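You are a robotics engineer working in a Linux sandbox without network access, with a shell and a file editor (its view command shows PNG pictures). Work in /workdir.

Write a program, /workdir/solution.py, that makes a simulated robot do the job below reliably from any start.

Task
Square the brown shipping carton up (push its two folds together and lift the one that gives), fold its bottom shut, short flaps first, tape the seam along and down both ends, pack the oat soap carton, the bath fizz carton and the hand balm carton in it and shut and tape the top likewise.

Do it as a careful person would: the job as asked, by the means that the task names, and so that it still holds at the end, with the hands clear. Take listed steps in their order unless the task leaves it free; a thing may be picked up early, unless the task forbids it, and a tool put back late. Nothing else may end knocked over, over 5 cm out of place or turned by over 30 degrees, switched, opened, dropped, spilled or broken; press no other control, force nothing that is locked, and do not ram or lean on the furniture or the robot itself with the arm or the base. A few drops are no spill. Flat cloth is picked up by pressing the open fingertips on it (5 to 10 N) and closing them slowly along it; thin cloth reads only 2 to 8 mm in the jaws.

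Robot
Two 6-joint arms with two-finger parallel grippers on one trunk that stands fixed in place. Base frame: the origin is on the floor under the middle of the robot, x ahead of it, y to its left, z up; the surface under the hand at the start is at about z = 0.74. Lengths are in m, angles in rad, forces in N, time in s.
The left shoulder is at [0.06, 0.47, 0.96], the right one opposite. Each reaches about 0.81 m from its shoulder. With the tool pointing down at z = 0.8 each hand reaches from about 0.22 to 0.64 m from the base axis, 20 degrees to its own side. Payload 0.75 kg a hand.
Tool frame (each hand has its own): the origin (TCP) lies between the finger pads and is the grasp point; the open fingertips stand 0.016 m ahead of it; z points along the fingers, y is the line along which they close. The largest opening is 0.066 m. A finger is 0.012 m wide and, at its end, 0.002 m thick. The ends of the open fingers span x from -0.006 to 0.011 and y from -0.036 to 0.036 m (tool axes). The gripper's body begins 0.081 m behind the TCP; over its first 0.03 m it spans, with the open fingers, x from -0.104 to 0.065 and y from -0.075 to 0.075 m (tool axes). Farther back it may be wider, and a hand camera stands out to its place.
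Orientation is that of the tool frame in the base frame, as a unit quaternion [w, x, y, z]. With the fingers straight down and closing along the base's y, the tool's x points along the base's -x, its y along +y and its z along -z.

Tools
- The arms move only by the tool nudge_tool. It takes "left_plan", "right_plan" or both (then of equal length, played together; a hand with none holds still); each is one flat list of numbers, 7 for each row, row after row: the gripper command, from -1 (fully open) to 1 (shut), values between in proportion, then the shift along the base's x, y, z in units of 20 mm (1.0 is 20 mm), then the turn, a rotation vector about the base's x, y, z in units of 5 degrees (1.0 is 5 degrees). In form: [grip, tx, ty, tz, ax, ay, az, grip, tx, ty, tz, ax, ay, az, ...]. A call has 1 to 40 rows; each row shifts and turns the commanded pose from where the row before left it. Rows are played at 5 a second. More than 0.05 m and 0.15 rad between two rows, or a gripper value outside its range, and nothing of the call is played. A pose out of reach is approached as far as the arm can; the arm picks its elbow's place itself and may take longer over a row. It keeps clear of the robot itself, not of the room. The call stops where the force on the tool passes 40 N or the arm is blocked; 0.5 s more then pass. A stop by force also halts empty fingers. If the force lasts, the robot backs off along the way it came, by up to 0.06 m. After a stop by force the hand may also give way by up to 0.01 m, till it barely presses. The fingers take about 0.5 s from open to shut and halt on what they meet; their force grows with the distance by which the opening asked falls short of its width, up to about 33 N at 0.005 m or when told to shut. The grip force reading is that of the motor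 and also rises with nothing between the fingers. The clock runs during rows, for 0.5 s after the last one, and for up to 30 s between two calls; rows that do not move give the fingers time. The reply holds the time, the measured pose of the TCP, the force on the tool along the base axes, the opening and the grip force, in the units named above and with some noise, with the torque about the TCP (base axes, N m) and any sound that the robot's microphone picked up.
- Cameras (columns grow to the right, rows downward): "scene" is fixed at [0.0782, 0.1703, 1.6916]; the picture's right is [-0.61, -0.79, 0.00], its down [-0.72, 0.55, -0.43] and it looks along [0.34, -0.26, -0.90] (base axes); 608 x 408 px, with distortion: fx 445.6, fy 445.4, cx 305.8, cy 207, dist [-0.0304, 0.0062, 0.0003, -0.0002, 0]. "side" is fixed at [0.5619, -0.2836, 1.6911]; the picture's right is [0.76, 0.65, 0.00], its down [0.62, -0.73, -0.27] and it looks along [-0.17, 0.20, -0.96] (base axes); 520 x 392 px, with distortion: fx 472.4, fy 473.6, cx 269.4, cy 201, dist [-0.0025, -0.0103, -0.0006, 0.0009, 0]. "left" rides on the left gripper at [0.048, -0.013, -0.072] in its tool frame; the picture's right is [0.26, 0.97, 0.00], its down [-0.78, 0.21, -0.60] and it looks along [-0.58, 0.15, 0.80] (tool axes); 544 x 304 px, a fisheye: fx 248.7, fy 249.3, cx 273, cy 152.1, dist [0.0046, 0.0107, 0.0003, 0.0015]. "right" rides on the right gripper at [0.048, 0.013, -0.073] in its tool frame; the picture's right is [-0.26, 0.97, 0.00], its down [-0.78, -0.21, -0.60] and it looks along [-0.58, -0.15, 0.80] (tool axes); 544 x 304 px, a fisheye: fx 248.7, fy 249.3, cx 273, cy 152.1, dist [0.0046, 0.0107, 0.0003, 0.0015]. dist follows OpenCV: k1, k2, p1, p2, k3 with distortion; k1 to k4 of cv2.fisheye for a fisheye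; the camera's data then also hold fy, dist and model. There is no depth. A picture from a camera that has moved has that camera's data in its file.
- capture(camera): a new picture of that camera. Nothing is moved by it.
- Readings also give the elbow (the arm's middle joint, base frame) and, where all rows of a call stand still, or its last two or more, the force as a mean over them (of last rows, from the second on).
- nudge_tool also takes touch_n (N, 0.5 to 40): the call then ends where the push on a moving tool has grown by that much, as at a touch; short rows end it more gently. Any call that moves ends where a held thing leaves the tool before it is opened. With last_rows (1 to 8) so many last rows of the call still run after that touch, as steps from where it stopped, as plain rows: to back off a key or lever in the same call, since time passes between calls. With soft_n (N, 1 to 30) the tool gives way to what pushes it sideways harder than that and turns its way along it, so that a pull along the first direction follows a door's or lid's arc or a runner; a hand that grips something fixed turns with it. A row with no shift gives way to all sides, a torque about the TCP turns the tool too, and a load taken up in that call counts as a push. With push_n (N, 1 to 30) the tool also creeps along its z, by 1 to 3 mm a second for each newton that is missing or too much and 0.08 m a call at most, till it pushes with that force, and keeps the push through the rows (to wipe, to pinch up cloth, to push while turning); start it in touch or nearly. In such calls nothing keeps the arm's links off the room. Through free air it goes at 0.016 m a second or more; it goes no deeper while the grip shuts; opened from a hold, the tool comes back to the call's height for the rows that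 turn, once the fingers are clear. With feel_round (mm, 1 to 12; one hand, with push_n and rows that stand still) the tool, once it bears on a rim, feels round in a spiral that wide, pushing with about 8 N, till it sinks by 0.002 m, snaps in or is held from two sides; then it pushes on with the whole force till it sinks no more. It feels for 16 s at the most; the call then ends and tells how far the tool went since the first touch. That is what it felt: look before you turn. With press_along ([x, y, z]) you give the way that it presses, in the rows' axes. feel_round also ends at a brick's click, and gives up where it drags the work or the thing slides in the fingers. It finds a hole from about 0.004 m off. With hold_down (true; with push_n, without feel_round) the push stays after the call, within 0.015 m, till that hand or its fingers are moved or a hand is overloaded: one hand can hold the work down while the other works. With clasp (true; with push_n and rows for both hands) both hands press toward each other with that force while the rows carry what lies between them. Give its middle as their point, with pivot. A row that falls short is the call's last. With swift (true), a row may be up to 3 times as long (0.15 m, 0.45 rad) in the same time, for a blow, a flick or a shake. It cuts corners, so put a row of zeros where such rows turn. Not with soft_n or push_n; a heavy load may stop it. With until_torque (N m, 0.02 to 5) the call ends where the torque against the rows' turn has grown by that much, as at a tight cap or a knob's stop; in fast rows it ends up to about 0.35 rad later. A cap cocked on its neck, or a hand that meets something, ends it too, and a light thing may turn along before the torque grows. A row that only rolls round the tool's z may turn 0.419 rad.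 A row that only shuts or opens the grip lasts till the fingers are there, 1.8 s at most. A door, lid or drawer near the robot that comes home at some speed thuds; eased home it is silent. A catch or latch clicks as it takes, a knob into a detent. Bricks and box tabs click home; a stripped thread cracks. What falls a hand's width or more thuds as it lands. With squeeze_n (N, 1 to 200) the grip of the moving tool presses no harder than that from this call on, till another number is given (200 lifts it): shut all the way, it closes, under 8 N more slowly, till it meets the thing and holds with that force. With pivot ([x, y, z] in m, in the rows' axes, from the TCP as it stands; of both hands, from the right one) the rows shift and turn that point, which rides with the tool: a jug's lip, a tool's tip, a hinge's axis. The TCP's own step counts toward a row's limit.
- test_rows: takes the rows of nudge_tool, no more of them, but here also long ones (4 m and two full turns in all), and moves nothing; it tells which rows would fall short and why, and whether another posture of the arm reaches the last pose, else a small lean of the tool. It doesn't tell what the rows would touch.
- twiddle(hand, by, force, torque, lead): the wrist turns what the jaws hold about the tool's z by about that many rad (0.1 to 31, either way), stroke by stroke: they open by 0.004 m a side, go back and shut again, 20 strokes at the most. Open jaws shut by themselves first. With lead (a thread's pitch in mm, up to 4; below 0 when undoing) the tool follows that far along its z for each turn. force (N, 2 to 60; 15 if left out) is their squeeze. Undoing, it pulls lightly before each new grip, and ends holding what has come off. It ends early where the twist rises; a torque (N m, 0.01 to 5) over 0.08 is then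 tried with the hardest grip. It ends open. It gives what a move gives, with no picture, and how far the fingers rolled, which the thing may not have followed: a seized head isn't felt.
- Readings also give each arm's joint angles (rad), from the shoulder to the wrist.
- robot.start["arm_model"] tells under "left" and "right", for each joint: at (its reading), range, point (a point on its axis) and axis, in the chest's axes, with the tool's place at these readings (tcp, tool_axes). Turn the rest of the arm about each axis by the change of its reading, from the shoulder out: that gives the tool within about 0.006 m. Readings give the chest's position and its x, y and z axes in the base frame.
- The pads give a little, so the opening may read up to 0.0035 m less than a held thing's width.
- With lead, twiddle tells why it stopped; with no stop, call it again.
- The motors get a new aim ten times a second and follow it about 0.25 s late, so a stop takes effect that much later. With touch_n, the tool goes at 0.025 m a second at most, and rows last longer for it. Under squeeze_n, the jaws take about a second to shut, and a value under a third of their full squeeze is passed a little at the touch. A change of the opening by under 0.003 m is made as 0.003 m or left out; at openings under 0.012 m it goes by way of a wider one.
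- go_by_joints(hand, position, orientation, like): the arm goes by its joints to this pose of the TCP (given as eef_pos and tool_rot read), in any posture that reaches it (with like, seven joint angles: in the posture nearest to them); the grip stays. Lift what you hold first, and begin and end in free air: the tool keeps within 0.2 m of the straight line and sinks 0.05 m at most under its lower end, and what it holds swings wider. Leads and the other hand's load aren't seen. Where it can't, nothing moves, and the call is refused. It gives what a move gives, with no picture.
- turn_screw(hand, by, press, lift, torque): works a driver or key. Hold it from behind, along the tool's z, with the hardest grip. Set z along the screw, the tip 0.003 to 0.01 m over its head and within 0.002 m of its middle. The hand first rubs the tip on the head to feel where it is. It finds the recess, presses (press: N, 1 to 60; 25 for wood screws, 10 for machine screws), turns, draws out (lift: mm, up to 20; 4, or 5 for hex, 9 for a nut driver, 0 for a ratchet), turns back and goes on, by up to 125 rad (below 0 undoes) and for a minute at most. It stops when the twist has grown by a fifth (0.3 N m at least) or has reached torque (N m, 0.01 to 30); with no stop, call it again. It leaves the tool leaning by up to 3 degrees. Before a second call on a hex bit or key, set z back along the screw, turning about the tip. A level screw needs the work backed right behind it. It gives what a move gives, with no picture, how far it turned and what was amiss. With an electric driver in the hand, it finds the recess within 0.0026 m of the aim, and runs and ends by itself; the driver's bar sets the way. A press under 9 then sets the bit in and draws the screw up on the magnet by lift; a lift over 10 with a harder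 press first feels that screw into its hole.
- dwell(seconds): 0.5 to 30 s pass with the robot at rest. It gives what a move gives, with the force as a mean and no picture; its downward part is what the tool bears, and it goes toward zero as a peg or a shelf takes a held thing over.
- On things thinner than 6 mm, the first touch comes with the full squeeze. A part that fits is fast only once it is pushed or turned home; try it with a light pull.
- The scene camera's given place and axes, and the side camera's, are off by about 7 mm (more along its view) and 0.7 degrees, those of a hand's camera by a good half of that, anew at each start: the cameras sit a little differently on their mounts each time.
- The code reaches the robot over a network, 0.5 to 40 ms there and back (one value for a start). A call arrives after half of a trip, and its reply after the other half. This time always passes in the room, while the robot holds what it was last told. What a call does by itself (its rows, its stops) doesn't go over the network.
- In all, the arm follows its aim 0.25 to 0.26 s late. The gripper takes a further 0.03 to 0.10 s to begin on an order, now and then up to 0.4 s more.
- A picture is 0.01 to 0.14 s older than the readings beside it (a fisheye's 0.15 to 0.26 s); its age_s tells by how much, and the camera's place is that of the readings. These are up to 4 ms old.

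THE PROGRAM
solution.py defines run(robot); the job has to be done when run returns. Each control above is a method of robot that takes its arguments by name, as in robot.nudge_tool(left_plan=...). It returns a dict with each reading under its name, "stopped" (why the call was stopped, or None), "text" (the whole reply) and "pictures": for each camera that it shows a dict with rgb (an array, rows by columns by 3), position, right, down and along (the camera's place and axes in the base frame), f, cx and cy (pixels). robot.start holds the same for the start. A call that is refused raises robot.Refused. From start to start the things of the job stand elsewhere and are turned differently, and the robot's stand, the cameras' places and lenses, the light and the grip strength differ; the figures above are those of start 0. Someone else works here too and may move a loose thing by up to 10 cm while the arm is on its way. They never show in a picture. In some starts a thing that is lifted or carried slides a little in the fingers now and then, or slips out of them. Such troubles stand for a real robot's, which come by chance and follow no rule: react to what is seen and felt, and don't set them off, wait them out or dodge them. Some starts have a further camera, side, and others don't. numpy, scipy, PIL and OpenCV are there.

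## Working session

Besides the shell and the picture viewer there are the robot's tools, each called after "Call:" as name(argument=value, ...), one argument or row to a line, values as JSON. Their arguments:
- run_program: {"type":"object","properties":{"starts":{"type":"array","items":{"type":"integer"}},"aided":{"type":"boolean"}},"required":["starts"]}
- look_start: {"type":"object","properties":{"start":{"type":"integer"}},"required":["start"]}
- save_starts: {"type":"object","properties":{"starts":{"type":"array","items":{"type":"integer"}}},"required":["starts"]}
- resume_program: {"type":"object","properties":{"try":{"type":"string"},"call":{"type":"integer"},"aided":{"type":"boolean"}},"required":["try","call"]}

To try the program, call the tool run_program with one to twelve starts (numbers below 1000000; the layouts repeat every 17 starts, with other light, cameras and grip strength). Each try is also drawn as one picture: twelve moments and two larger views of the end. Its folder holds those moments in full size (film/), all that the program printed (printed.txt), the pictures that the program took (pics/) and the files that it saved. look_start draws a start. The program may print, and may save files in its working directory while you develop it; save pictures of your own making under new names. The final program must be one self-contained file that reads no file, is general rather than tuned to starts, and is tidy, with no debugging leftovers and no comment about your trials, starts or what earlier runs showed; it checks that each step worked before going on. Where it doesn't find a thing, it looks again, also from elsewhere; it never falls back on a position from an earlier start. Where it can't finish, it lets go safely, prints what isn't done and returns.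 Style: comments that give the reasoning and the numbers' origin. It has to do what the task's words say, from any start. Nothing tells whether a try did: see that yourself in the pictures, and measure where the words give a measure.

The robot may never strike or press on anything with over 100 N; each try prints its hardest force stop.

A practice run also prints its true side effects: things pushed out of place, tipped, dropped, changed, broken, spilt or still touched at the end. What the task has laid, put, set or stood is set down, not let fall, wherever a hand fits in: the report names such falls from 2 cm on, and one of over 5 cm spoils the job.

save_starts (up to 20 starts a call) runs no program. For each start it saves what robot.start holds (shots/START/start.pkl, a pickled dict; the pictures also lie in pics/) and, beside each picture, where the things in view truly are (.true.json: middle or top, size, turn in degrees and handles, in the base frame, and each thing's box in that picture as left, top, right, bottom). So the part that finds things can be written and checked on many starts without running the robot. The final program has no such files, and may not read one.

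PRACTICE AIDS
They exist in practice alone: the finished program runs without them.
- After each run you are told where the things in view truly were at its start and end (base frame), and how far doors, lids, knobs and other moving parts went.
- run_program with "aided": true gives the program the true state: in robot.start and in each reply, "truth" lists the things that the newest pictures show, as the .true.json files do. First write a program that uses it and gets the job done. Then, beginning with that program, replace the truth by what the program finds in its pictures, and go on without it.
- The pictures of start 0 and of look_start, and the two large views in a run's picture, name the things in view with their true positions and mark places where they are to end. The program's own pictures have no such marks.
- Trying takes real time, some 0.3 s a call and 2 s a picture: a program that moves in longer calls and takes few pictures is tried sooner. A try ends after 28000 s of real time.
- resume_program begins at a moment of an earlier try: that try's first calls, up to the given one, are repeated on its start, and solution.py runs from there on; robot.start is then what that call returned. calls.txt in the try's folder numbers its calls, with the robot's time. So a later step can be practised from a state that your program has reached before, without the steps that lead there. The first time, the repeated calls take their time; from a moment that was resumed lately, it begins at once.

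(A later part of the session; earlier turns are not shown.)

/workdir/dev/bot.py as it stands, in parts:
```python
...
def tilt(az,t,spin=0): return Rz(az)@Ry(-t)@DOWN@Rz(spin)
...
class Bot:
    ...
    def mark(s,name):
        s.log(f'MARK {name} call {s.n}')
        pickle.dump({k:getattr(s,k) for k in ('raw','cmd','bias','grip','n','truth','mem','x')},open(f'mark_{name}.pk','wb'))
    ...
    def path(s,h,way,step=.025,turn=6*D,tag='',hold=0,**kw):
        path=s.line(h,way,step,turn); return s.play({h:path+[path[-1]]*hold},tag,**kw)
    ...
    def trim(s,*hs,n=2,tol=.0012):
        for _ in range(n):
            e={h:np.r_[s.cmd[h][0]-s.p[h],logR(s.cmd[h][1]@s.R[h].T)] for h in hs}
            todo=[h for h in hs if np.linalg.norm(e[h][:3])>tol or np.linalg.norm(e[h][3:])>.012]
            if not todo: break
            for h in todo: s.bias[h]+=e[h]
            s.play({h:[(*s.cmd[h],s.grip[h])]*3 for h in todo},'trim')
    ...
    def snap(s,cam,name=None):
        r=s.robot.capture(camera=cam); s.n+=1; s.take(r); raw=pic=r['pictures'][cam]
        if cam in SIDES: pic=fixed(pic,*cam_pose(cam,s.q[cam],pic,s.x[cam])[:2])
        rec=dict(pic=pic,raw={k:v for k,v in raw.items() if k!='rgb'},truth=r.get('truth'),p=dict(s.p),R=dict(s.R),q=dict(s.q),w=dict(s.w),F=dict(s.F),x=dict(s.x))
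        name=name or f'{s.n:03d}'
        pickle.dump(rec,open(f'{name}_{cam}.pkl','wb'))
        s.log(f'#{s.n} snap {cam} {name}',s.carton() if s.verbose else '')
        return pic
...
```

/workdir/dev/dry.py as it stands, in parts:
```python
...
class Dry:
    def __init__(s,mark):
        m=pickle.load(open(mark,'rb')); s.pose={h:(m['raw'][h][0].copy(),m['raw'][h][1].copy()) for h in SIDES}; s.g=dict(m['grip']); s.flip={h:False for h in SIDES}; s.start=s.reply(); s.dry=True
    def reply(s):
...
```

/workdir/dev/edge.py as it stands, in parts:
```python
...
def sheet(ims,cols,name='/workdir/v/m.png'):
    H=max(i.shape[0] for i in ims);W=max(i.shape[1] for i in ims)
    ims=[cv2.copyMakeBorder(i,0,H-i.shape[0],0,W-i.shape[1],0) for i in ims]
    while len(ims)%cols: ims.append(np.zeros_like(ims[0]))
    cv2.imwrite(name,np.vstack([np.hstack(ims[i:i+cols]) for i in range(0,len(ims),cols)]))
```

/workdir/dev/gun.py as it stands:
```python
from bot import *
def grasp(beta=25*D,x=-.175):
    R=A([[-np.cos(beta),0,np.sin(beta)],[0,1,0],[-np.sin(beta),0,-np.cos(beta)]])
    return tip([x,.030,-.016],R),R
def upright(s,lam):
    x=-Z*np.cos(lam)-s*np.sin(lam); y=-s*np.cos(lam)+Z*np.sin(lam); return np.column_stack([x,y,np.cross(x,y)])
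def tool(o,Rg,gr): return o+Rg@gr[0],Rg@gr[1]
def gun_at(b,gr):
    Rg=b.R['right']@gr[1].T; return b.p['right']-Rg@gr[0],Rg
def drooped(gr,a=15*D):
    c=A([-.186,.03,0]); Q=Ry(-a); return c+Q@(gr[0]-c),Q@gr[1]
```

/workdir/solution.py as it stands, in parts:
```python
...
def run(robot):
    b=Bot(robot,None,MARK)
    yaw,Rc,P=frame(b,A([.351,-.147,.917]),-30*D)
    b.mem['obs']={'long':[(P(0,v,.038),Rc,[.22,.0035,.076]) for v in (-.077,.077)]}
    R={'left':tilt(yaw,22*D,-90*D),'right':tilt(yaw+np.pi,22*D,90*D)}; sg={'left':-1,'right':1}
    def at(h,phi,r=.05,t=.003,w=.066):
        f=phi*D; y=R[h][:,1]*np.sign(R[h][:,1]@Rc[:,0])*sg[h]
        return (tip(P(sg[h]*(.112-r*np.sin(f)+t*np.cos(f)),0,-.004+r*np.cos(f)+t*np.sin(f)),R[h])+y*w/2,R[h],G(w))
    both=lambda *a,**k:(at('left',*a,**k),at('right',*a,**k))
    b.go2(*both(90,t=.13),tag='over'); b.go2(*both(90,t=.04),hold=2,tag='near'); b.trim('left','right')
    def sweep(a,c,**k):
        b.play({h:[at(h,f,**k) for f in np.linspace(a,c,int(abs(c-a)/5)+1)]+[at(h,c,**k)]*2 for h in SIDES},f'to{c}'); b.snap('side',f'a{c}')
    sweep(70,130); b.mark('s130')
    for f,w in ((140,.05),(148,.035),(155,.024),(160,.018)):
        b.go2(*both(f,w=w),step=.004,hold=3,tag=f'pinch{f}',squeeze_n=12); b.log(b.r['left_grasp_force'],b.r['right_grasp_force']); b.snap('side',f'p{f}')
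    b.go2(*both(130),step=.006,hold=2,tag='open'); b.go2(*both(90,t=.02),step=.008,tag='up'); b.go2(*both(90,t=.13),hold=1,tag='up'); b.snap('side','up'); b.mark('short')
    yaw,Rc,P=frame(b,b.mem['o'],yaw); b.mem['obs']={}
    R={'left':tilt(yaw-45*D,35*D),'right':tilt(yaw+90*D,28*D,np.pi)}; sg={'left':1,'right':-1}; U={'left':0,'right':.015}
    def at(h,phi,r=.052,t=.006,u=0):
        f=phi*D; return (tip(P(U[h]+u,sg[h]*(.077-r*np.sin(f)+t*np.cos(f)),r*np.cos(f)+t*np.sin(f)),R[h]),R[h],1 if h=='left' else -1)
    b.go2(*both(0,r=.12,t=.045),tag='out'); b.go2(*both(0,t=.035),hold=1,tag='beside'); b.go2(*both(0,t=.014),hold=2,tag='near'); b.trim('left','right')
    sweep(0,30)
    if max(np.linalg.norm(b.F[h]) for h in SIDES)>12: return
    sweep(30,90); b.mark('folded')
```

```bash
cd /workdir; sed -i 's/t=\.13/t=.11/g; s/r=\.12,t=\.045/r=.11,t=.045/' solution.py; python3 dev/dry.py | grep -E '^(over|up|out)'
```

```text
over l: reach 3 joint 20 q5 74 dq 6 tab 279 plat 182 long 44 | r: reach 46 joint 21 q5 100 dq 6 tab 279 plat 275 long 61 hh 69
up l: reach 34 joint 27 q5 64 dq 2 tab 146 plat 52 long 8 | r: reach 80 joint 35 q5 84 dq 1 tab 146 plat 233 long 8 hh 117
up l: reach 3 joint 20 q5 76 dq 12 tab 211 plat 116 long 27 | r: reach 46 joint 21 q5 93 dq 5 tab 211 plat 257 long 27 hh 117
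out l: reach 6 joint 24 q5 54 dq 6 tab 290 plat 201 | r: reach 52 joint 22 q5 58 dq 9 tab 274 plat 212 hh 106
```

Call:
resume_program(
  try="021_start8",
  call=108,
  aided=true,
)

```text
start 8: the program ran to its end; ended at 188 s after 27 calls; force stops 0; side effects: carton front bottom is still touched; picture: runs/023_start8/film.png
truly, at the start (base frame, m): brown shipping carton middle [0.401, -0.083, 0.742], turned -76.0 degrees; oat soap carton middle [0.41, 0.243, 0.764], turned -52.0 degrees; brown shipping carton inside top [0.358, -0.094, 0.818], turned -76.0 degrees; bath fizz carton middle [0.484, 0.281, 0.768], turned -52.0 degrees; hand balm carton middle [0.545, 0.334, 0.765], turned -52.0 degrees; green work board middle [0.48, 0.284, 0.744], turned -52.0 degrees; brown shipping carton left bottom flap middle [0.31, -0.069, 0.748], turned to 0.0 degrees (shut 90.0, open 0.0); brown shipping carton front bottom flap middle [0.315, -0.104, 0.742], turned to 0.0 degrees (shut 90.0, open 0.0); brown shipping carton left wall middle [0.392, -0.049, 0.748], turned to 2.0 degrees (shut 90.0, open 0.0); brown shipping carton left top flap middle [0.475, -0.028, 0.748], turned to 0.0 degrees (shut 90.0, open 0.0); brown shipping carton back bottom flap middle [0.351, -0.25, 0.751], turned to 0.0 degrees (shut 90.0, open 0.0); brown shipping carton front top flap middle [0.487, -0.062, 0.742], turned to 0.0 degrees (shut 90.0, open 0.0); brown shipping carton back wall middle [0.437, -0.228, 0.751], turned to 178.0 degrees (shut 90.0, open 0.0); brown shipping carton right bottom flap middle [0.363, -0.283, 0.744], turned to -0.0 degrees (shut 90.0, open 0.0); brown shipping carton right wall middle [0.446, -0.263, 0.744], turned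 to 2.0 degrees (shut 90.0, open 0.0); brown shipping carton back top flap middle [0.523, -0.207, 0.751], turned to 0.0 degrees (shut 90.0, open 0.0)
truly, at the end (base frame, m): brown shipping carton middle [0.347, -0.166, 0.866], turned -31.0 degrees; oat soap carton middle [0.41, 0.243, 0.764], turned -52.0 degrees; brown shipping carton inside top [0.386, -0.1, 0.911], turned -31.0 degrees; bath fizz carton middle [0.484, 0.281, 0.768], turned -52.0 degrees; hand balm carton middle [0.545, 0.334, 0.765], turned -52.0 degrees; brown shipping carton front bottom flap middle [0.347, -0.165, 0.955], turned to 1.4 degrees (shut 90.0, open 0.0); brown shipping carton left bottom flap middle [0.325, -0.065, 0.914], turned to 88.6 degrees (shut 90.0, open 0.0); brown shipping carton back bottom flap middle [0.421, -0.054, 0.95], turned to 30.4 degrees (shut 90.0, open 0.0); brown shipping carton right bottom flap middle [0.453, -0.138, 0.912], turned to 91.4 degrees (shut 90.0, open 0.0); brown shipping carton left wall middle [0.293, -0.045, 0.866], turned to 87.4 degrees (shut 90.0, open 0.0); brown shipping carton back wall middle [0.431, -0.037, 0.866], turned to 92.6 degrees (shut 90.0, open 0.0); brown shipping carton front top flap middle [0.347, -0.167, 0.778], turned to -0.8 degrees (shut 90.0, open 0.0); brown shipping carton right wall middle [0.485, -0.159, 0.866], turned to 87.4 degrees (shut 90.0, open 0.0); brown shipping carton left top flap middle [0.293, -0.045, 0.782], turned to 0.0 degrees (shut 90.0, open 0.0); brown shipping carton back top flap middle [0.43, -0.038, 0.778], turned to 2.0 degrees (shut 90.0, open 0.0); brown shipping carton right top flap middle [0.485, -0.159, 0.782], turned to -0.0 degrees (shut 90.0, open 0.0)
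truly, parts that move: brown shipping carton left bottom flap turns from 90 (shut) to 0 (open) degrees: 0 at the start, 0 to 157.6 on the way, 88.6 at the end; brown shipping carton front bottom flap turns from 90 (shut) to 0 (open) degrees: 0 at the start, 0 to 9.6 on the way, 1.4 at the end; brown shipping carton left wall turns from 90 (shut) to 0 (open) degrees: 2 at the start, 2 to 89 on the way, 87.4 at the end; brown shipping carton left top flap turns from 90 (shut) to 0 (open) degrees: 0 at the start, 0 to 0 on the way, 0 at the end; brown shipping carton back bottom flap turns from 90 (shut) to 0 (open) degrees: 0 at the start, -1.1 to 30.4 on the way, 30.4 at the end; brown shipping carton front top flap turns from 90 (shut) to 0 (open) degrees: 0 at the start, -0.8 to 1.2 on the way, -0.8 at the end; brown shipping carton back wall turns from 90 (shut) to 0 (open) degrees: 178 at the start, 91 to 178 on the way, 92.6 at the end; brown shipping carton right bottom flap turns from 90 (shut) to 0 (open) degrees: -0 at the start, -0 to 162.9 on the way, 91.4 at the end
```

```bash
cd /workdir; ./st
```

```text
frame [ 0.351 -0.147  0.917] -29.999999999999996
#109 over t153 l[0.269 -0.097 1.020] e[3 1 -5][1 -0 1] F[-2 5 -2] w66 | r[0.438 -0.201 1.021] e[1 -5 -4][-0 -1 -1] F[-4 -2 -2] w66 
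#110 near t154 l[0.267 -0.097 0.937] e[2 0 -19][2 0 1] F[2 -6 0] w66 | r[0.438 -0.200 0.956] e[1 -4 1][-0 -1 -1] F[0 0 1] w66 
#113 to130 t160 l[0.259 -0.092 0.893] e[2 1 8][-1 -1 0] F[2 -6 2] w66 | r[0.443 -0.195 0.890] e[-2 6 4][1 -1 1] F[0 1 3] w66 
#114 snap side a130 C[0.312, -0.209, 0.866] y-30 t90 bB-1 bT2 bW92 fB1 fT0 lB123 lT0 lW88 rB120 rT-0 rW88
MARK s130 call 114
#115 pinch140 t161 l[0.262 -0.092 0.894] e[3 2 11][-1 -1 0] F[1 -2 1] w52 | r[0.441 -0.195 0.886] e[-2 6 4][1 -1 0] F[-1 1 3] w52 
1.7 0.9
#116 snap side p140 C[0.311, -0.208, 0.866] y-31 t90 bB-1 bT2 bW92 fB1 fT0 lB129 lT0 lW88 rB128 rT-0 rW88
#117 pinch148 t163 l[0.264 -0.092 0.894] e[4 2 14][-1 -1 0] F[2 -0 2] w36 | r[0.441 -0.195 0.884] e[-1 5 3][0 -1 0] F[-0 1 2] w36 
1.4 2.8
#118 snap side p148 C[0.308, -0.206, 0.866] y-31 t90 bB-1 bT2 bW91 fB1 fT0 lB134 lT0 lW89 rB141 rT-0 rW89
#119 pinch155 t164 l[0.257 -0.094 0.893] e[0 0 0][0 0 0] F[-0 0 0] w25 | r[0.444 -0.198 0.882] e[0 0 0][0 0 0] F[1 0 2] w24 row 4 (right hand): the held thing left the to
4.1 2.7
#120 snap side p155 C[0.306, -0.209, 0.867] y-30 t90 bB-1 bT1 bW91 fB1 fT0 lB147 lT0 lW89 rB155 rT-0 rW89
#121 pinch160 t166 l[0.254 -0.096 0.891] e[0 0 0][0 0 0] F[-3 5 7] w18 | r[0.445 -0.202 0.881] e[0 0 0][0 0 0] F[-0 -1 -0] w18 row 6 (left hand): the held thing left the 
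4.8 3.8
#122 snap side p160 C[0.305, -0.212, 0.867] y-30 t90 bB-1 bT1 bW92 fB1 fT1 lB158 lT0 lW88 rB163 rT-0 rW88
#123 open t168 l[0.255 -0.094 0.892] e[-2 -1 6][-0 -0 -0] F[-1 3 1] w66 | r[0.442 -0.200 0.884] e[-3 1 -1][0 0 0] F[-3 -1 0] w66 
#124 up t170 l[0.264 -0.098 0.937] e[-2 0 2][-0 -0 0] F[-1 5 -1] w66 | r[0.436 -0.198 0.924] e[-0 -1 -12][-1 1 -0] F[0 -0 -2] w66 
#125 up t171 l[0.264 -0.100 1.028] e[-2 -2 3][-0 0 -0] F[-2 6 -2] w66 | r[0.440 -0.196 1.016] e[4 0 -9][-1 1 -0] F[-1 -0 -2] w66 
#126 snap side up C[0.306, -0.212, 0.866] y-30 t90 bB-1 bT1 bW91 fB1 fT1 lB89 lT0 lW89 rB92 rT-0 rW89
MARK short call 126
frame [ 0.351 -0.147  0.917] -29.999999999999996
#127 out t178 l[0.411 -0.033 1.041] e[1 -1 1][2 2 0] F[-3 4 -2] w0 | r[0.302 -0.264 1.045] e[3 2 4][-1 1 1] F[2 1 2] w66 
#128 beside t179 l[0.408 -0.041 0.989] e[4 -0 7][1 1 0] F[1 -1 2] w0 | r[0.306 -0.258 0.991] e[2 0 8][-1 1 0] F[-0 -0 1] w66 
#129 near t180 l[0.395 -0.060 0.984] e[1 -0 2][2 2 -0] F[-2 3 -1] w0 | r[0.313 -0.241 0.985] e[-2 -2 2][-1 2 1] F[-2 -1 -0] w66 
#132 to30 t185 l[0.398 -0.072 0.990] e[21 17 11][-0 -1 2] F[-0 9 -0] w0 | r[0.329 -0.217 0.973] e[-4 -7 -6][-0 1 -0] F[-5 -6 1] w66 
#133 snap side a30 C[0.32, -0.2, 0.867] y-31 t89 bB12 bT1 bW93 fB10 fT1 lB89 lT0 lW87 rB92 rT-0 rW87
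#134 to90 t188 l[0.357 -0.118 0.955] e[-4 -1 19][-1 -1 -0] F[0 -1 1] w0 | r[0.346 -0.185 0.937] e[-2 -2 -0][0 -0 0] F[-1 -1 1] w66 
#135 snap side a90 C[0.347, -0.166, 0.866] y-31 t90 bB30 bT2 bW93 fB1 fT-1 lB89 lT0 lW87 rB91 rT-0 rW87
MARK folded call 135
```

```bash
cd /workdir
python3 - <<'E'
import cv2,glob,numpy as np
f=sorted(glob.glob('runs/023_start8/film/*')); print([x.split('/')[-1] for x in f])
ims=[cv2.imread(x) for x in f[-3:-1]]; print(ims[0].shape)
s=sorted(glob.glob('runs/023_start8/pics/*side.png'))[-3:]
S=[cv2.resize(cv2.imread(x)[80:320,60:340],None,fx=1.5,fy=1.5,interpolation=cv2.INTER_CUBIC) for x in s]
import sys; sys.path.insert(0,'dev'); from edge import sheet
sheet(S,3,'v/a.png'); sheet(ims,2,'v/b.png'); sheet([cv2.imread('v/a.png'),cv2.imread('v/b.png')],1)
E
```

```text
['00_149s.png', '01_149s.png', '02_160s.png', '03_160s.png', '04_160s.png', '05_170s.png', '06_170s.png', '07_179s.png', '08_179s.png', '09_179s.png', '10_188s.png', '11_188s.png']
(400, 640, 3)
```

View /workdir/v/m.png

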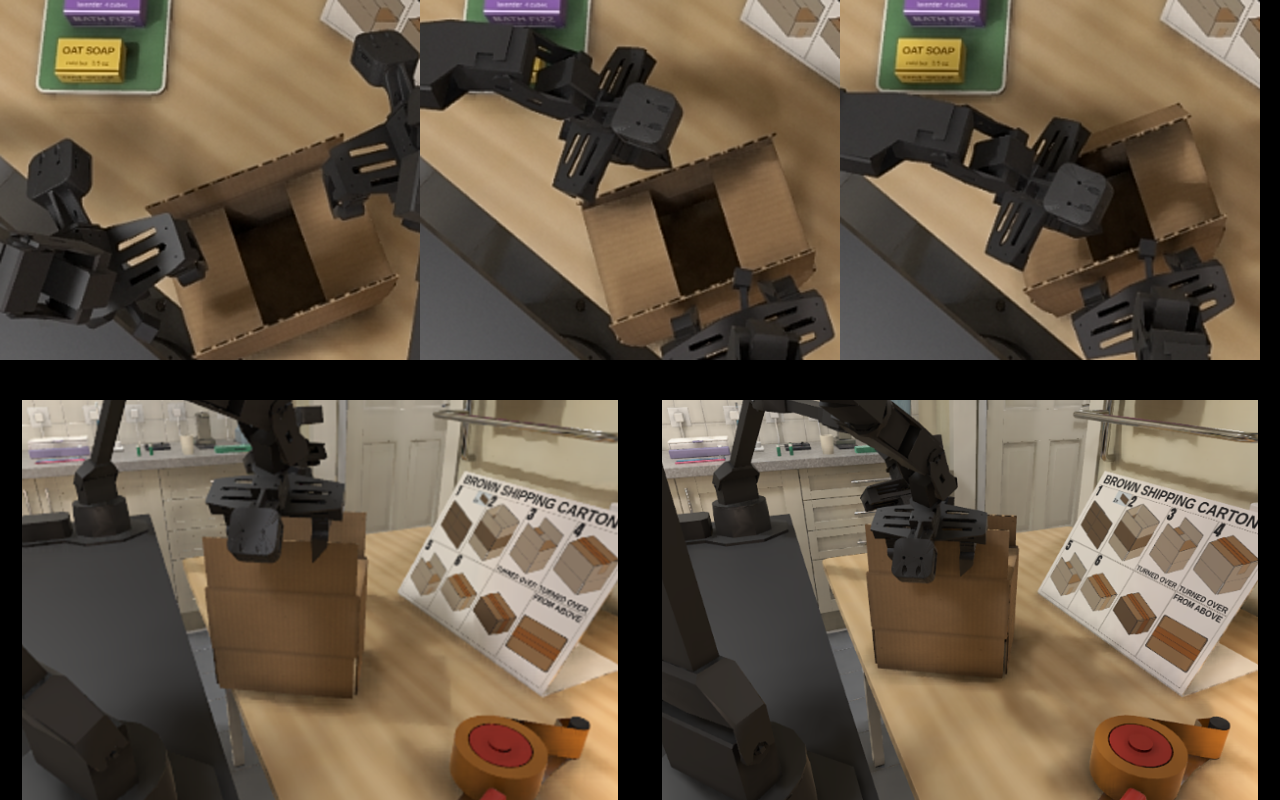

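```bash
cd /workdir; sed -i 's/s.start=s.reply(); s.dry=True/s.start=s.reply()/' dev/dry.py; cat > solution.py <<'E'
import sys; sys.path.insert(0,'/workdir/dev')
from col import *
MARK='/workdir/runs/023_start8/mark_short.pk'
def frame(b,z):
    t=b.truth['C']; yaw=t['yaw']*D; o=A([*t['centre'][:2],z])+Rz(yaw)@A([0,.077,0])
    b.mem.update(o=o,yaw=yaw); b.log('frame',o,yaw/D); Rc=Rz(yaw)
    return yaw,Rc,lambda u,v,z:o+Rc@A([u,v,z])
def run(robot):
    b=Bot(robot,None,MARK)
    yaw,Rc,P=frame(b,.917); b.mem['obs']={}
    R={'left':tilt(yaw-70*D,35*D),'right':tilt(yaw+90*D,28*D,np.pi)}; sg={'left':1,'right':-1}; U={'left':0,'right':.0}
    def at(h,phi,r=.055,t=.006,u=0):
        f=phi*D; return (tip(P(U[h]+u,sg[h]*(.077-r*np.sin(f)+t*np.cos(f)),r*np.cos(f)+t*np.sin(f)),R[h]),R[h],1 if h=='left' else -1)
    both=lambda *a,**k:(at('left',*a,**k),at('right',*a,**k))
    b.go2(*both(0,r=.11,t=.045),tag='out'); b.go2(*both(0,t=.035),hold=1,tag='beside'); b.go2(*both(0,t=.012),hold=2,tag='near'); b.trim('left','right')
    for f in (0,5,10,15,20,25,30,40,50,60,70,80,90):
        b.go2(*both(f),hold=2,step=.005,tag=f'f{f}')
        for h in SIDES: b.bias[h][:3]+=.8*(b.cmd[h][0]-b.p[h])
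        b.snap('side',f'a{f}')
        if max(np.linalg.norm(b.F[h]) for h in SIDES)>19: return
    b.mark('folded')
E
python3 dev/dry.py | tail -3
```

```text
f70 l: reach 16 joint 20 q5 68 dq 1 tab 214 plat 200 | r: reach 254 joint 19 q5 38 dq 1 tab 218 plat 150 hh 35
f80 l: reach 17 joint 19 q5 66 dq 1 tab 205 plat 192 | r: reach 255 joint 19 q5 36 dq 1 tab 209 plat 143 hh 30
f90 l: reach 18 joint 19 q5 65 dq 1 tab 196 plat 184 | r: reach 257 joint 19 q5 34 dq 1 tab 200 plat 134 hh 28
```

Call:
resume_program(
  try="023_start8",
  call=126,
  aided=true,
)

```text
start 8: the program ran to its end; ended at 199 s after 31 calls; force stops 0; side effects: carton back bottom is still touched; carton front bottom is still touched; picture: runs/024_start8/film.png
truly, at the start (base frame, m): brown shipping carton middle [0.401, -0.083, 0.742], turned -76.0 degrees; oat soap carton middle [0.41, 0.243, 0.764], turned -52.0 degrees; brown shipping carton inside top [0.358, -0.094, 0.818], turned -76.0 degrees; bath fizz carton middle [0.484, 0.281, 0.768], turned -52.0 degrees; hand balm carton middle [0.545, 0.334, 0.765], turned -52.0 degrees; green work board middle [0.48, 0.284, 0.744], turned -52.0 degrees; brown shipping carton left bottom flap middle [0.31, -0.069, 0.748], turned to 0.0 degrees (shut 90.0, open 0.0); brown shipping carton front bottom flap middle [0.315, -0.104, 0.742], turned to 0.0 degrees (shut 90.0, open 0.0); brown shipping carton left wall middle [0.392, -0.049, 0.748], turned to 2.0 degrees (shut 90.0, open 0.0); brown shipping carton left top flap middle [0.475, -0.028, 0.748], turned to 0.0 degrees (shut 90.0, open 0.0); brown shipping carton back bottom flap middle [0.351, -0.25, 0.751], turned to 0.0 degrees (shut 90.0,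 open 0.0); brown shipping carton front top flap middle [0.487, -0.062, 0.742], turned to 0.0 degrees (shut 90.0, open 0.0); brown shipping carton back wall middle [0.437, -0.228, 0.751], turned to 178.0 degrees (shut 90.0, open 0.0); brown shipping carton right bottom flap middle [0.363, -0.283, 0.744], turned to -0.0 degrees (shut 90.0, open 0.0); brown shipping carton right wall middle [0.446, -0.263, 0.744], turned to 2.0 degrees (shut 90.0, open 0.0); brown shipping carton back top flap middle [0.523, -0.207, 0.751], turned to 0.0 degrees (shut 90.0, open 0.0)
truly, at the end (base frame, m): brown shipping carton middle [0.306, -0.202, 0.866], turned -31.0 degrees; oat soap carton middle [0.41, 0.243, 0.764], turned -52.0 degrees; brown shipping carton inside top [0.345, -0.136, 0.911], turned -31.0 degrees; bath fizz carton middle [0.484, 0.281, 0.768], turned -52.0 degrees; hand balm carton middle [0.545, 0.334, 0.765], turned -52.0 degrees; brown shipping carton front bottom flap middle [0.325, -0.17, 0.925], turned to 78.8 degrees (shut 90.0, open 0.0); brown shipping carton back bottom flap middle [0.368, -0.105, 0.917], turned to 90.3 degrees (shut 90.0, open 0.0); brown shipping carton left bottom flap middle [0.283, -0.1, 0.913], turned to 90.0 degrees (shut 90.0, open 0.0); brown shipping carton right bottom flap middle [0.411, -0.173, 0.912], turned to 91.5 degrees (shut 90.0, open 0.0); brown shipping carton back wall middle [0.388, -0.072, 0.866], turned to 91.9 degrees (shut 90.0, open 0.0); brown shipping carton left wall middle [0.251, -0.08, 0.866], turned to 88.1 degrees (shut 90.0, open 0.0); brown shipping carton right wall middle [0.443, -0.194, 0.866], turned to 88.1 degrees (shut 90.0, open 0.0); brown shipping carton back top flap middle [0.387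, -0.074, 0.778], turned to 3.6 degrees (shut 90.0, open 0.0); brown shipping carton front top flap middle [0.305, -0.203, 0.778], turned to -1.4 degrees (shut 90.0, open 0.0); brown shipping carton left top flap middle [0.251, -0.08, 0.781], turned to 0.0 degrees (shut 90.0, open 0.0); brown shipping carton right top flap middle [0.443, -0.194, 0.782], turned to -0.0 degrees (shut 90.0, open 0.0)
truly, parts that move: brown shipping carton left bottom flap turns from 90 (shut) to 0 (open) degrees: 0 at the start, 0 to 157.6 on the way, 90 at the end; brown shipping carton front bottom flap turns from 90 (shut) to 0 (open) degrees: 0 at the start, 0 to 78.8 on the way, 78.8 at the end; brown shipping carton left wall turns from 90 (shut) to 0 (open) degrees: 2 at the start, 2 to 89 on the way, 88.1 at the end; brown shipping carton left top flap turns from 90 (shut) to 0 (open) degrees: 0 at the start, 0 to 0 on the way, 0 at the end; brown shipping carton back bottom flap turns from 90 (shut) to 0 (open) degrees: 0 at the start, -1.1 to 90.3 on the way, 90.3 at the end; brown shipping carton front top flap turns from 90 (shut) to 0 (open) degrees: 0 at the start, -1.4 to 1.7 on the way, -1.4 at the end; brown shipping carton back wall turns from 90 (shut) to 0 (open) degrees: 178 at the start, 91 to 178 on the way, 91.9 at the end; brown shipping carton right bottom flap turns from 90 (shut) to 0 (open) degrees: -0 at the start, -0 to 162.9 on the way, 91.5 at the end
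```

```bash
cd /workdir; ./st | sed 's/snap side//; s/\]\[[-0-9 ]*\]/]/g'
```

```text
frame [ 0.3445 -0.1453  0.917 ] -29.999999999999996
#127 out t178 l[0.408 -0.033 1.043] e[1 -2 2] F[-4 3 -2] w0 | r[0.284 -0.255 1.045] e[4 3 4] F[2 1 0] w66 
#128 beside t179 l[0.407 -0.040 0.973] e[5 -1 -13] F[5 -5 1] w0 | r[0.288 -0.249 0.994] e[3 -0 8] F[-1 0 2] w66 
#129 near t180 l[0.391 -0.061 0.986] e[0 -2 1] F[-4 4 -1] w0 | r[0.295 -0.231 0.989] e[-1 -2 3] F[-1 -1 -1] w66 
#132 f0 t184 l[0.388 -0.062 0.986] e[0 3 1] F[0 -0 -1] w0 | r[0.296 -0.226 0.984] e[-3 -3 -2] F[-2 -1 -1] w66 
#133  a0 C[0.306, -0.21, 0.866] y-31 t90 bB-1 bT1 bW91 fB1 fT1 lB89 lT0 lW89 rB92 rT-0 rW89
#134 f5 t185 l[0.390 -0.064 0.993] e[4 4 8] F[-1 3 -1] w0 | r[0.301 -0.221 0.985] e[-1 -2 -2] F[-2 -2 -1] w66 
#135  a5 C[0.304, -0.206, 0.867] y-31 t90 bB2 bT1 bW93 fB2 fT1 lB89 lT0 lW87 rB92 rT-0 rW87
#136 f10 t186 l[0.390 -0.068 0.994] e[7 5 9] F[-1 5 -0] w0 | r[0.304 -0.216 0.986] e[-0 -1 -1] F[-3 -4 -1] w66 
#137  a10 C[0.304, -0.204, 0.867] y-31 t90 bB5 bT1 bW93 fB6 fT1 lB89 lT0 lW87 rB92 rT-0 rW87
#138 f15 t187 l[0.390 -0.073 0.990] e[10 4 5] F[1 5 1] w0 | r[0.307 -0.212 0.985] e[0 -1 -1] F[-4 -5 -0] w66 
#139  a15 C[0.305, -0.204, 0.866] y-31 t90 bB9 bT1 bW93 fB10 fT1 lB89 lT0 lW87 rB92 rT-0 rW87
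#140 f20 t188 l[0.389 -0.076 0.986] e[11 5 2] F[3 4 2] w0 | r[0.309 -0.209 0.985] e[-0 -2 -0] F[-4 -7 1] w66 
#141  a20 C[0.305, -0.204, 0.866] y-31 t90 bB13 bT1 bW93 fB14 fT1 lB89 lT0 lW87 rB92 rT-0 rW87
#142 f25 t190 l[0.381 -0.084 0.984] e[5 1 1] F[5 4 3] w0 | r[0.310 -0.204 0.983] e[-1 -1 -0] F[-5 -7 2] w66 
#143  a25 C[0.305, -0.204, 0.866] y-31 t90 bB24 bT1 bW93 fB19 fT1 lB89 lT0 lW87 rB92 rT-0 rW87
#144 f30 t191 l[0.378 -0.087 0.981] e[4 1 1] F[6 2 4] w0 | r[0.314 -0.199 0.982] e[0 0 0] F[-4 -7 2] w66 
#145  a30 C[0.305, -0.204, 0.866] y-31 t90 bB29 bT1 bW93 fB25 fT1 lB89 lT0 lW87 rB92 rT-0 rW87
#146 f40 t192 l[0.369 -0.095 0.974] e[-0 1 -2] F[2 7 2] w0 | r[0.318 -0.192 0.977] e[0 0 0] F[-5 -6 2] w66 
#147  a40 C[0.305, -0.204, 0.866] y-31 t90 bB41 bT1 bW91 fB34 fT1 lB89 lT0 lW89 rB92 rT-0 rW89
#148 f50 t194 l[0.364 -0.103 0.968] e[-2 -0 -2] F[1 9 1] w0 | r[0.322 -0.185 0.972] e[0 0 1] F[-5 -6 2] w66 
#149  a50 C[0.304, -0.204, 0.866] y-31 t90 bB52 bT1 bW91 fB43 fT1 lB89 lT0 lW89 rB92 rT-0 rW89
#150 f60 t195 l[0.362 -0.109 0.963] e[-0 -1 1] F[0 10 3] w0 | r[0.324 -0.180 0.964] e[-0 -0 0] F[-5 -6 3] w66 
#151  a60 C[0.304, -0.206, 0.866] y-31 t90 bB58 bT0 bW92 fB53 fT2 lB89 lT0 lW88 rB92 rT-0 rW88
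#152 f70 t196 l[0.359 -0.114 0.958] e[-1 -2 4] F[3 6 4] w0 | r[0.327 -0.175 0.956] e[0 0 1] F[-5 -6 3] w66 
#153  a70 C[0.304, -0.205, 0.866] y-31 t90 bB66 bT0 bW92 fB62 fT2 lB89 lT0 lW88 rB92 rT-0 rW88
#154 f80 t198 l[0.351 -0.121 0.950] e[-7 -6 4] F[4 2 5] w0 | r[0.330 -0.169 0.951] e[2 3 4] F[-3 -5 5] w66 
#155  a80 C[0.305, -0.203, 0.866] y-31 t90 bB78 bT3 bW92 fB70 fT-1 lB89 lT0 lW88 rB92 rT-0 rW88
#156 f90 t199 l[0.347 -0.122 0.936] e[-10 -5 0] F[3 -0 5] w0 | r[0.332 -0.167 0.943] e[3 4 6] F[-1 -3 6] w66 
#157  a90 C[0.306, -0.202, 0.866] y-31 t90 bB90 bT4 bW92 fB79 fT-1 lB90 lT0 lW88 rB92 rT-0 rW88
MARK folded call 157
```

```bash
cd /workdir
cat > solution.py <<'E'
import sys; sys.path.insert(0,'/workdir/dev')
from col import *
MARK='/workdir/runs/024_start8/mark_folded.pk'
def frame(b,z):
    t=b.truth['C']; yaw=t['yaw']*D; o=A([*t['centre'][:2],z])+Rz(yaw)@A([0,.077,0])
    b.mem.update(o=o,yaw=yaw); b.log('frame',o,yaw/D); Rc=Rz(yaw)
    return yaw,Rc,lambda u,v,z:o+Rc@A([u,v,z])
def run(robot):
    b=Bot(robot,None,MARK)
    yaw,Rc,P=frame(b,.917); b.mem['obs']={}
    RR=b.cmd['right'][1]; RL=tilt(yaw-35*D,35*D)
    b.bias['right'][:3]=0; b.bias['left'][:2]=0
    b.go('right',tip(P(.04,-.03,-.008),RR),step=.004,hold=2,tag='press'); b.snap('side','t')
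    b.go('left',tip(P(-.03,.02,.004),RL),RL,step=.004,turn=3*D,hold=1,tag='turn'); b.snap('side','u')
    b.go('left',tip(P(-.04,0,.006),RL),g=G(.04),step=.004,tag='spread'); b.go('left',g=-1,hold=2); b.snap('side','u')
    b.go('left',tip(P(-.04,0,-.003),RL),step=.004,hold=2,tag='hold'); b.snap('side','v')
    b.go('right',tip(P(.06,-.1,.1),RR),step=.012,hold=2,tag='leave'); b.snap('side','w'); b.mark('held')
    gr=grasp(); Rg=Rz(25.5*D); o=A([.464,-.5,.768])+Rz(25*D)@A([.1487,-.0523,0])
    p,R=tool(o,Rg,gr)
    b.go('right',P(.06,-.22,.12),tag='aside'); b.go('right',p-.12*R[:,2]+.05*Z,R,G(.05),tag='togun'); b.go('right',p-.05*R[:,2],hold=2); b.trim('right')
    b.go('right',p,step=.012,hold=2); b.trim('right'); b.go('right',g=1,hold=4,squeeze_n=200,tag='grip')
    b.go('right',p+.08*Z,step=.008,hold=3); gr=b.mem['gr']=drooped(gr)
    b.go('right',p+A([0,0,.15]),step=.015,hold=1); s=-Rc[:,0]
    b.mem['obs']={'C':[(P(0,0,-.088),Rc,[.228,.158,.18])]}
    b.go('right',*tool(P(.17,0,-.03),upright(s,0),gr),step=.015,turn=4*D,hold=3,tag='upright'); b.trim('right'); b.snap('side','e'); b.snap('scene','e')
    b.log(b.truth['red tape gun']); b.mark('up')
E
python3 dev/dry.py
```

```text
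press r: reach 254 joint 21 q5 33 dq 1 tab 186 plat 134 hh 30
turn l: reach 25 joint 22 q5 41 dq 5 tab 194 plat 135 hh 40
spread l: reach 74 joint 35 q5 41 dq 1 tab 194 plat 126 hh 40
160 l: reach 74 joint 35 q5 41 dq 0 tab 196 plat 120 hh 44
hold l: reach 75 joint 34 q5 40 dq 0 tab 187 plat 113 hh 45
leave r: reach 241 joint 30 q5 35 dq 2 tab 195 plat 143 hh 42
aside r: reach 254 joint 35 q5 57 dq 5 tab 295 plat 205 hh 87
togun r: reach 281 joint 49 q5 45 dq 9 tab 189 plat 170 hh 181
165 r: reach 287 joint 48 q5 25 dq 5 tab 75 plat 143 hh 346
166 r: reach 281 joint 46 q5 20 dq 3 tab 30 plat 145 hh 360
grip r: reach 281 joint 46 q5 20 dq 0 tab 30 plat 158 hh 360
168 r: reach 275 joint 47 q5 21 dq 3 tab 38 plat 158 hh 353
169 r: reach 254 joint 54 q5 33 dq 3 tab 124 plat 178 hh 335
upright r: reach 148 joint 59 q5 44 dq 6 tab 184 plat 207 C 148 hh 143
```

Call:
resume_program(
  try="024_start8",
  call=157,
  aided=true,
)

```text
start 8: the program ran to its end; ended at 247 s after 28 calls; force stops 0; side effects: carton back bottom is still touched; carton front bottom is still touched; ct gun is still touched; picture: runs/025_start8/film.png
truly, at the start (base frame, m): brown shipping carton middle [0.401, -0.083, 0.742], turned -76.0 degrees; oat soap carton middle [0.41, 0.243, 0.764], turned -52.0 degrees; brown shipping carton inside top [0.358, -0.094, 0.818], turned -76.0 degrees; bath fizz carton middle [0.484, 0.281, 0.768], turned -52.0 degrees; hand balm carton middle [0.545, 0.334, 0.765], turned -52.0 degrees; green work board middle [0.48, 0.284, 0.744], turned -52.0 degrees; brown shipping carton left bottom flap middle [0.31, -0.069, 0.748], turned to 0.0 degrees (shut 90.0, open 0.0); brown shipping carton front bottom flap middle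 [0.315, -0.104, 0.742], turned to 0.0 degrees (shut 90.0, open 0.0); brown shipping carton left wall middle [0.392, -0.049, 0.748], turned to 2.0 degrees (shut 90.0, open 0.0); brown shipping carton left top flap middle [0.475, -0.028, 0.748], turned to 0.0 degrees (shut 90.0, open 0.0); brown shipping carton back bottom flap middle [0.351, -0.25, 0.751], turned to 0.0 degrees (shut 90.0, open 0.0); brown shipping carton front top flap middle [0.487, -0.062, 0.742], turned to 0.0 degrees (shut 90.0, open 0.0); brown shipping carton back wall middle [0.437, -0.228, 0.751], turned to 178.0 degrees (shut 90.0, open 0.0); brown shipping carton right bottom flap middle [0.363, -0.283, 0.744], turned to -0.0 degrees (shut 90.0, open 0.0); brown shipping carton right wall middle [0.446, -0.263, 0.744], turned to 2.0 degrees (shut 90.0, open 0.0); brown shipping carton back top flap middle [0.523, -0.207, 0.751], turned to 0.0 degrees (shut 90.0, open 0.0)
truly, at the end (base frame, m): brown shipping carton middle [0.313, -0.21, 0.866], turned -31.0 degrees; oat soap carton middle [0.41, 0.243, 0.764], turned -52.0 degrees; brown shipping carton inside top [0.352, -0.145, 0.911], turned -31.0 degrees; bath fizz carton middle [0.484, 0.281, 0.768], turned -52.0 degrees; hand balm carton middle [0.545, 0.334, 0.765], turned -52.0 degrees; brown shipping carton left bottom flap middle [0.287, -0.104, 0.913], turned to 90.3 degrees (shut 90.0, open 0.0); brown shipping carton back bottom flap middle [0.367, -0.108, 0.917], turned to 90.3 degrees (shut 90.0, open 0.0); red tape gun middle [0.526, -0.251, 1.025], turned -122.0 degrees; brown shipping carton front bottom flap middle [0.333, -0.178, 0.917], turned to 90.3 degrees (shut 90.0, open 0.0); brown shipping carton left wall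 middle [0.254, -0.085, 0.866], turned to 92.4 degrees (shut 90.0, open 0.0); brown shipping carton back wall middle [0.387, -0.075, 0.866], turned to 87.6 degrees (shut 90.0, open 0.0); brown shipping carton right bottom flap middle [0.412, -0.182, 0.912], turned to 91.5 degrees (shut 90.0, open 0.0); brown shipping carton left top flap middle [0.254, -0.085, 0.782], turned to 0.0 degrees (shut 90.0, open 0.0); brown shipping carton back top flap middle [0.387, -0.075, 0.778], turned to -0.0 degrees (shut 90.0, open 0.0); brown shipping carton right wall middle [0.446, -0.2, 0.866], turned to 92.4 degrees (shut 90.0, open 0.0); brown shipping carton front top flap middle [0.313, -0.21, 0.778], turned to 1.2 degrees (shut 90.0, open 0.0)
truly, parts that move: brown shipping carton left bottom flap turns from 90 (shut) to 0 (open) degrees: 0 at the start, 0 to 90.3 on the way, 90.3 at the end; brown shipping carton front bottom flap turns from 90 (shut) to 0 (open) degrees: 0 at the start, 0 to 90.3 on the way, 90.3 at the end; brown shipping carton left wall turns from 90 (shut) to 0 (open) degrees: 2 at the start, 2 to 92.4 on the way, 92.4 at the end; brown shipping carton left top flap turns from 90 (shut) to 0 (open) degrees: 0 at the start, 0 to 0 on the way, 0 at the end; brown shipping carton back bottom flap turns from 90 (shut) to 0 (open) degrees: 0 at the start, -1.1 to 90.3 on the way, 90.3 at the end; brown shipping carton front top flap turns from 90 (shut) to 0 (open) degrees: 0 at the start, -1.6 to 1.7 on the way, 1.2 at the end; brown shipping carton back wall turns from 90 (shut) to 0 (open) degrees: 178 at the start, 87.6 to 178 on the way, 87.6 at the end; brown shipping carton right bottom flap turns from 90 (shut) to 0 (open) degrees: -0 at the start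, -0 to 91.6 on the way, 91.5 at the end
```

```bash
cd /workdir; W=400 ./st | sed 's/snap side//; s/\]\[[-0-9 ]*\]/]/g'; cat > fm <<'E'
#!/usr/bin/env python3
# last film frames + chosen pictures -> v/m.png ; usage: fm nfilm 'pat' [scale]
import cv2,glob,sys; sys.path.insert(0,'/workdir/dev'); from edge import sheet
d=sorted(glob.glob('/workdir/runs/*'))[-1]; f=sorted(glob.glob(d+'/film/*'))
ims=[cv2.imread(f[int(i)]) for i in sys.argv[1].split(',') if i]
if len(sys.argv)>2:
    s=sorted(glob.glob(d+'/pics/'+sys.argv[2]+'.png')); k=sys.argv[3].split(',') if len(sys.argv)>3 else range(len(s))
    ims+=[cv2.imread(s[int(i)]) for i in k]
sheet(ims,2 if len(ims)<5 else 3)
E
chmod +x fm; ./fm -1 '*scene' -1
```

```text
frame [ 0.3457 -0.136   0.917 ] -31.0
#158 press t202 r[0.351 -0.178 0.933] e[-10 10 10] F[-8 -1 11] w66 
#159  t C[0.312, -0.209, 0.866] y-31 t90 bB90 bT1 bW88 fB90 fT0 lB90 lT0 lW92 rB92 rT-0 rW92
#160 turn t205 l[0.336 -0.099 0.936] e[9 -4 2] F[4 -7 8] w0 
#161  u C[0.313, -0.206, 0.866] y-31 t90 bB90 bT3 bW88 fB90 fT-2 lB90 lT0 lW92 rB92 rT-0 rW92
#162 spread t207 l[0.321 -0.104 0.936] e[14 3 0] F[1 2 6] w40 
#163  t208 l[0.313 -0.107 0.937] e[6 -0 1] F[0 1 5] w66 
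#164  u C[0.314, -0.207, 0.866] y-31 t90 bB89 bT2 bW88 fB90 fT-1 lB90 lT0 lW92 rB92 rT-0 rW92
#165 hold t210 l[0.314 -0.109 0.936] e[6 -2 9] F[-1 3 10] w66 
#166  v C[0.314, -0.208, 0.866] y-31 t90 bB90 bT2 bW88 fB90 fT-0 lB90 lT0 lW92 rB92 rT-0 rW92
#167 leave t213 r[0.342 -0.258 1.028] e[1 2 -4] F[0 0 -2] w66 
#168  w C[0.313, -0.21, 0.866] y-31 t90 bB90 bT0 bW88 fB90 fT1 lB90 lT0 lW92 rB92 rT-0 rW92
MARK held call 168
#169 aside t214 r[0.289 -0.353 1.042] e[5 3 5] F[2 1 1] w66 
#170 togun t220 r[0.396 -0.552 0.929] e[-2 6 4] F[-2 1 1] w50 
#171  t222 r[0.427 -0.543 0.819] e[2 2 8] F[-0 0 1] w50 
#174  t226 r[0.442 -0.536 0.765] e[-2 0 -2] F[-1 0 1] w50 
#177 grip t230 r[0.444 -0.535 0.765] e[1 1 -1] F[-1 0 0] w22 
#178  t233 r[0.440 -0.534 0.834] e[-4 2 -12] F[0 0 -6] w22 
#179  t235 r[0.443 -0.536 0.904] e[-1 0 -13] F[-0 0 -7] w22 
#180 upright t244 r[0.520 -0.241 1.058] e[3 -2 -10] F[-4 -1 -5] w22 
#181 upright t245 r[0.520 -0.241 1.058] e[3 -2 -10] F[-3 -1 -5] w22 
#184  e C[0.313, -0.21, 0.866] y-31 t90 bB90 bT-0 bW88 fB90 fT1 lB90 lT0 lW92 rB92 rW92
#185 snap scene e C[0.313, -0.21, 0.866] y-31 t90 bB90 bT-0 bW88 fB90 fT1 lB90 lT0 lW92 rB92 rW92
{'name': 'red tape gun', 'centre': [0.526, -0.251, 1.025], 'size': [0.307, 0.125, 0.058], 'yaw': -122.0, 'tilt': 89, 'foot_top_z': [0.871, 1.179], 'handles': [[0.512, -0.24, 1.119]]}
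MARK up call 185
```

View /workdir/v/m.png

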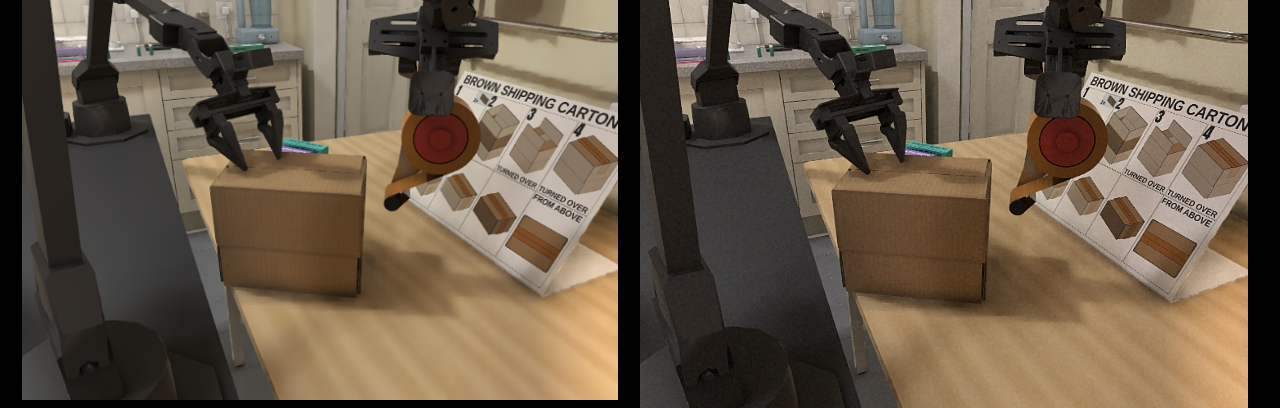

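```bash
cd /workdir
cat > solution.py <<'E'
import sys; sys.path.insert(0,'/workdir/dev')
from col import *
MARK='/workdir/runs/025_start8/mark_up.pk'
def frame(b,z):
    t=b.truth['C']; yaw=t['yaw']*D; o=A([*t['centre'][:2],z])+Rz(yaw)@A([0,.077,0])
    b.mem.update(o=o,yaw=yaw); b.log('frame',o,yaw/D); Rc=Rz(yaw)
    return yaw,Rc,lambda u,v,z:o+Rc@A([u,v,z])
def run(robot):
    b=Bot(robot,None,MARK); gr=b.mem['gr']
    yaw,Rc,P=frame(b,.917); b.mem['obs']={}; s=-Rc[:,0]; known=set(b.truth)
    def see(n):
        b.snap('scene',n); t=b.truth['red tape gun']; oo,RR=gun_at(b,gr)
        b.log('   nose',(oo-P(0,0,0))@Rc*1e3//1,'err',(A(t['centre'])-(oo+RR@A([-.1487,.0523,0])))@Rc*1e3//1,(A(t['handles'][0])-(oo+RR@A([-.242,.035,0])))@Rc*1e3//1,'F',(b.F['right']@Rc).round(),[b.truth[k] for k in b.truth if k not in known])
    def go(u,z,lam=0,**k): b.go('right',*tool(P(u,0,z),upright(s,lam*D),gr),**{'step':.005,'turn':2*D,'hold':1,**k})
    go(.15,-.05,hold=2); b.trim('right'); see('a')
    go(.125,-.05); see('b'); go(.115,-.05); see('c'); b.mark('wall')
    go(.115,-.025); see('d'); go(.115,0); see('e'); go(.112,.012); go(.10,.014); see('f'); go(.07,.012,10); see('g'); b.mark('top')
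E
python3 - <<'E'
import re
s=open('/workdir/dev/dry.py').read()
print('ok')
E
python3 dev/dry.py
```

```text
ok
185 r: reach 152 joint 61 q5 46 dq 1 tab 278 plat 284 hh 130
186 r: reach 169 joint 62 q5 43 dq 1 tab 278 plat 268 hh 109
187 r: reach 183 joint 61 q5 42 dq 0 tab 278 plat 261 hh 101
188 r: reach 173 joint 56 q5 43 dq 1 tab 282 plat 264 hh 103
189 r: reach 158 joint 52 q5 46 dq 1 tab 307 plat 282 hh 114
190 r: reach 153 joint 50 q5 49 dq 1 tab 332 plat 300 hh 114
191 r: reach 154 joint 48 q5 49 dq 1 tab 341 plat 301 hh 102
192 r: reach 160 joint 36 q5 37 dq 2 tab 338 plat 271 hh 47
```

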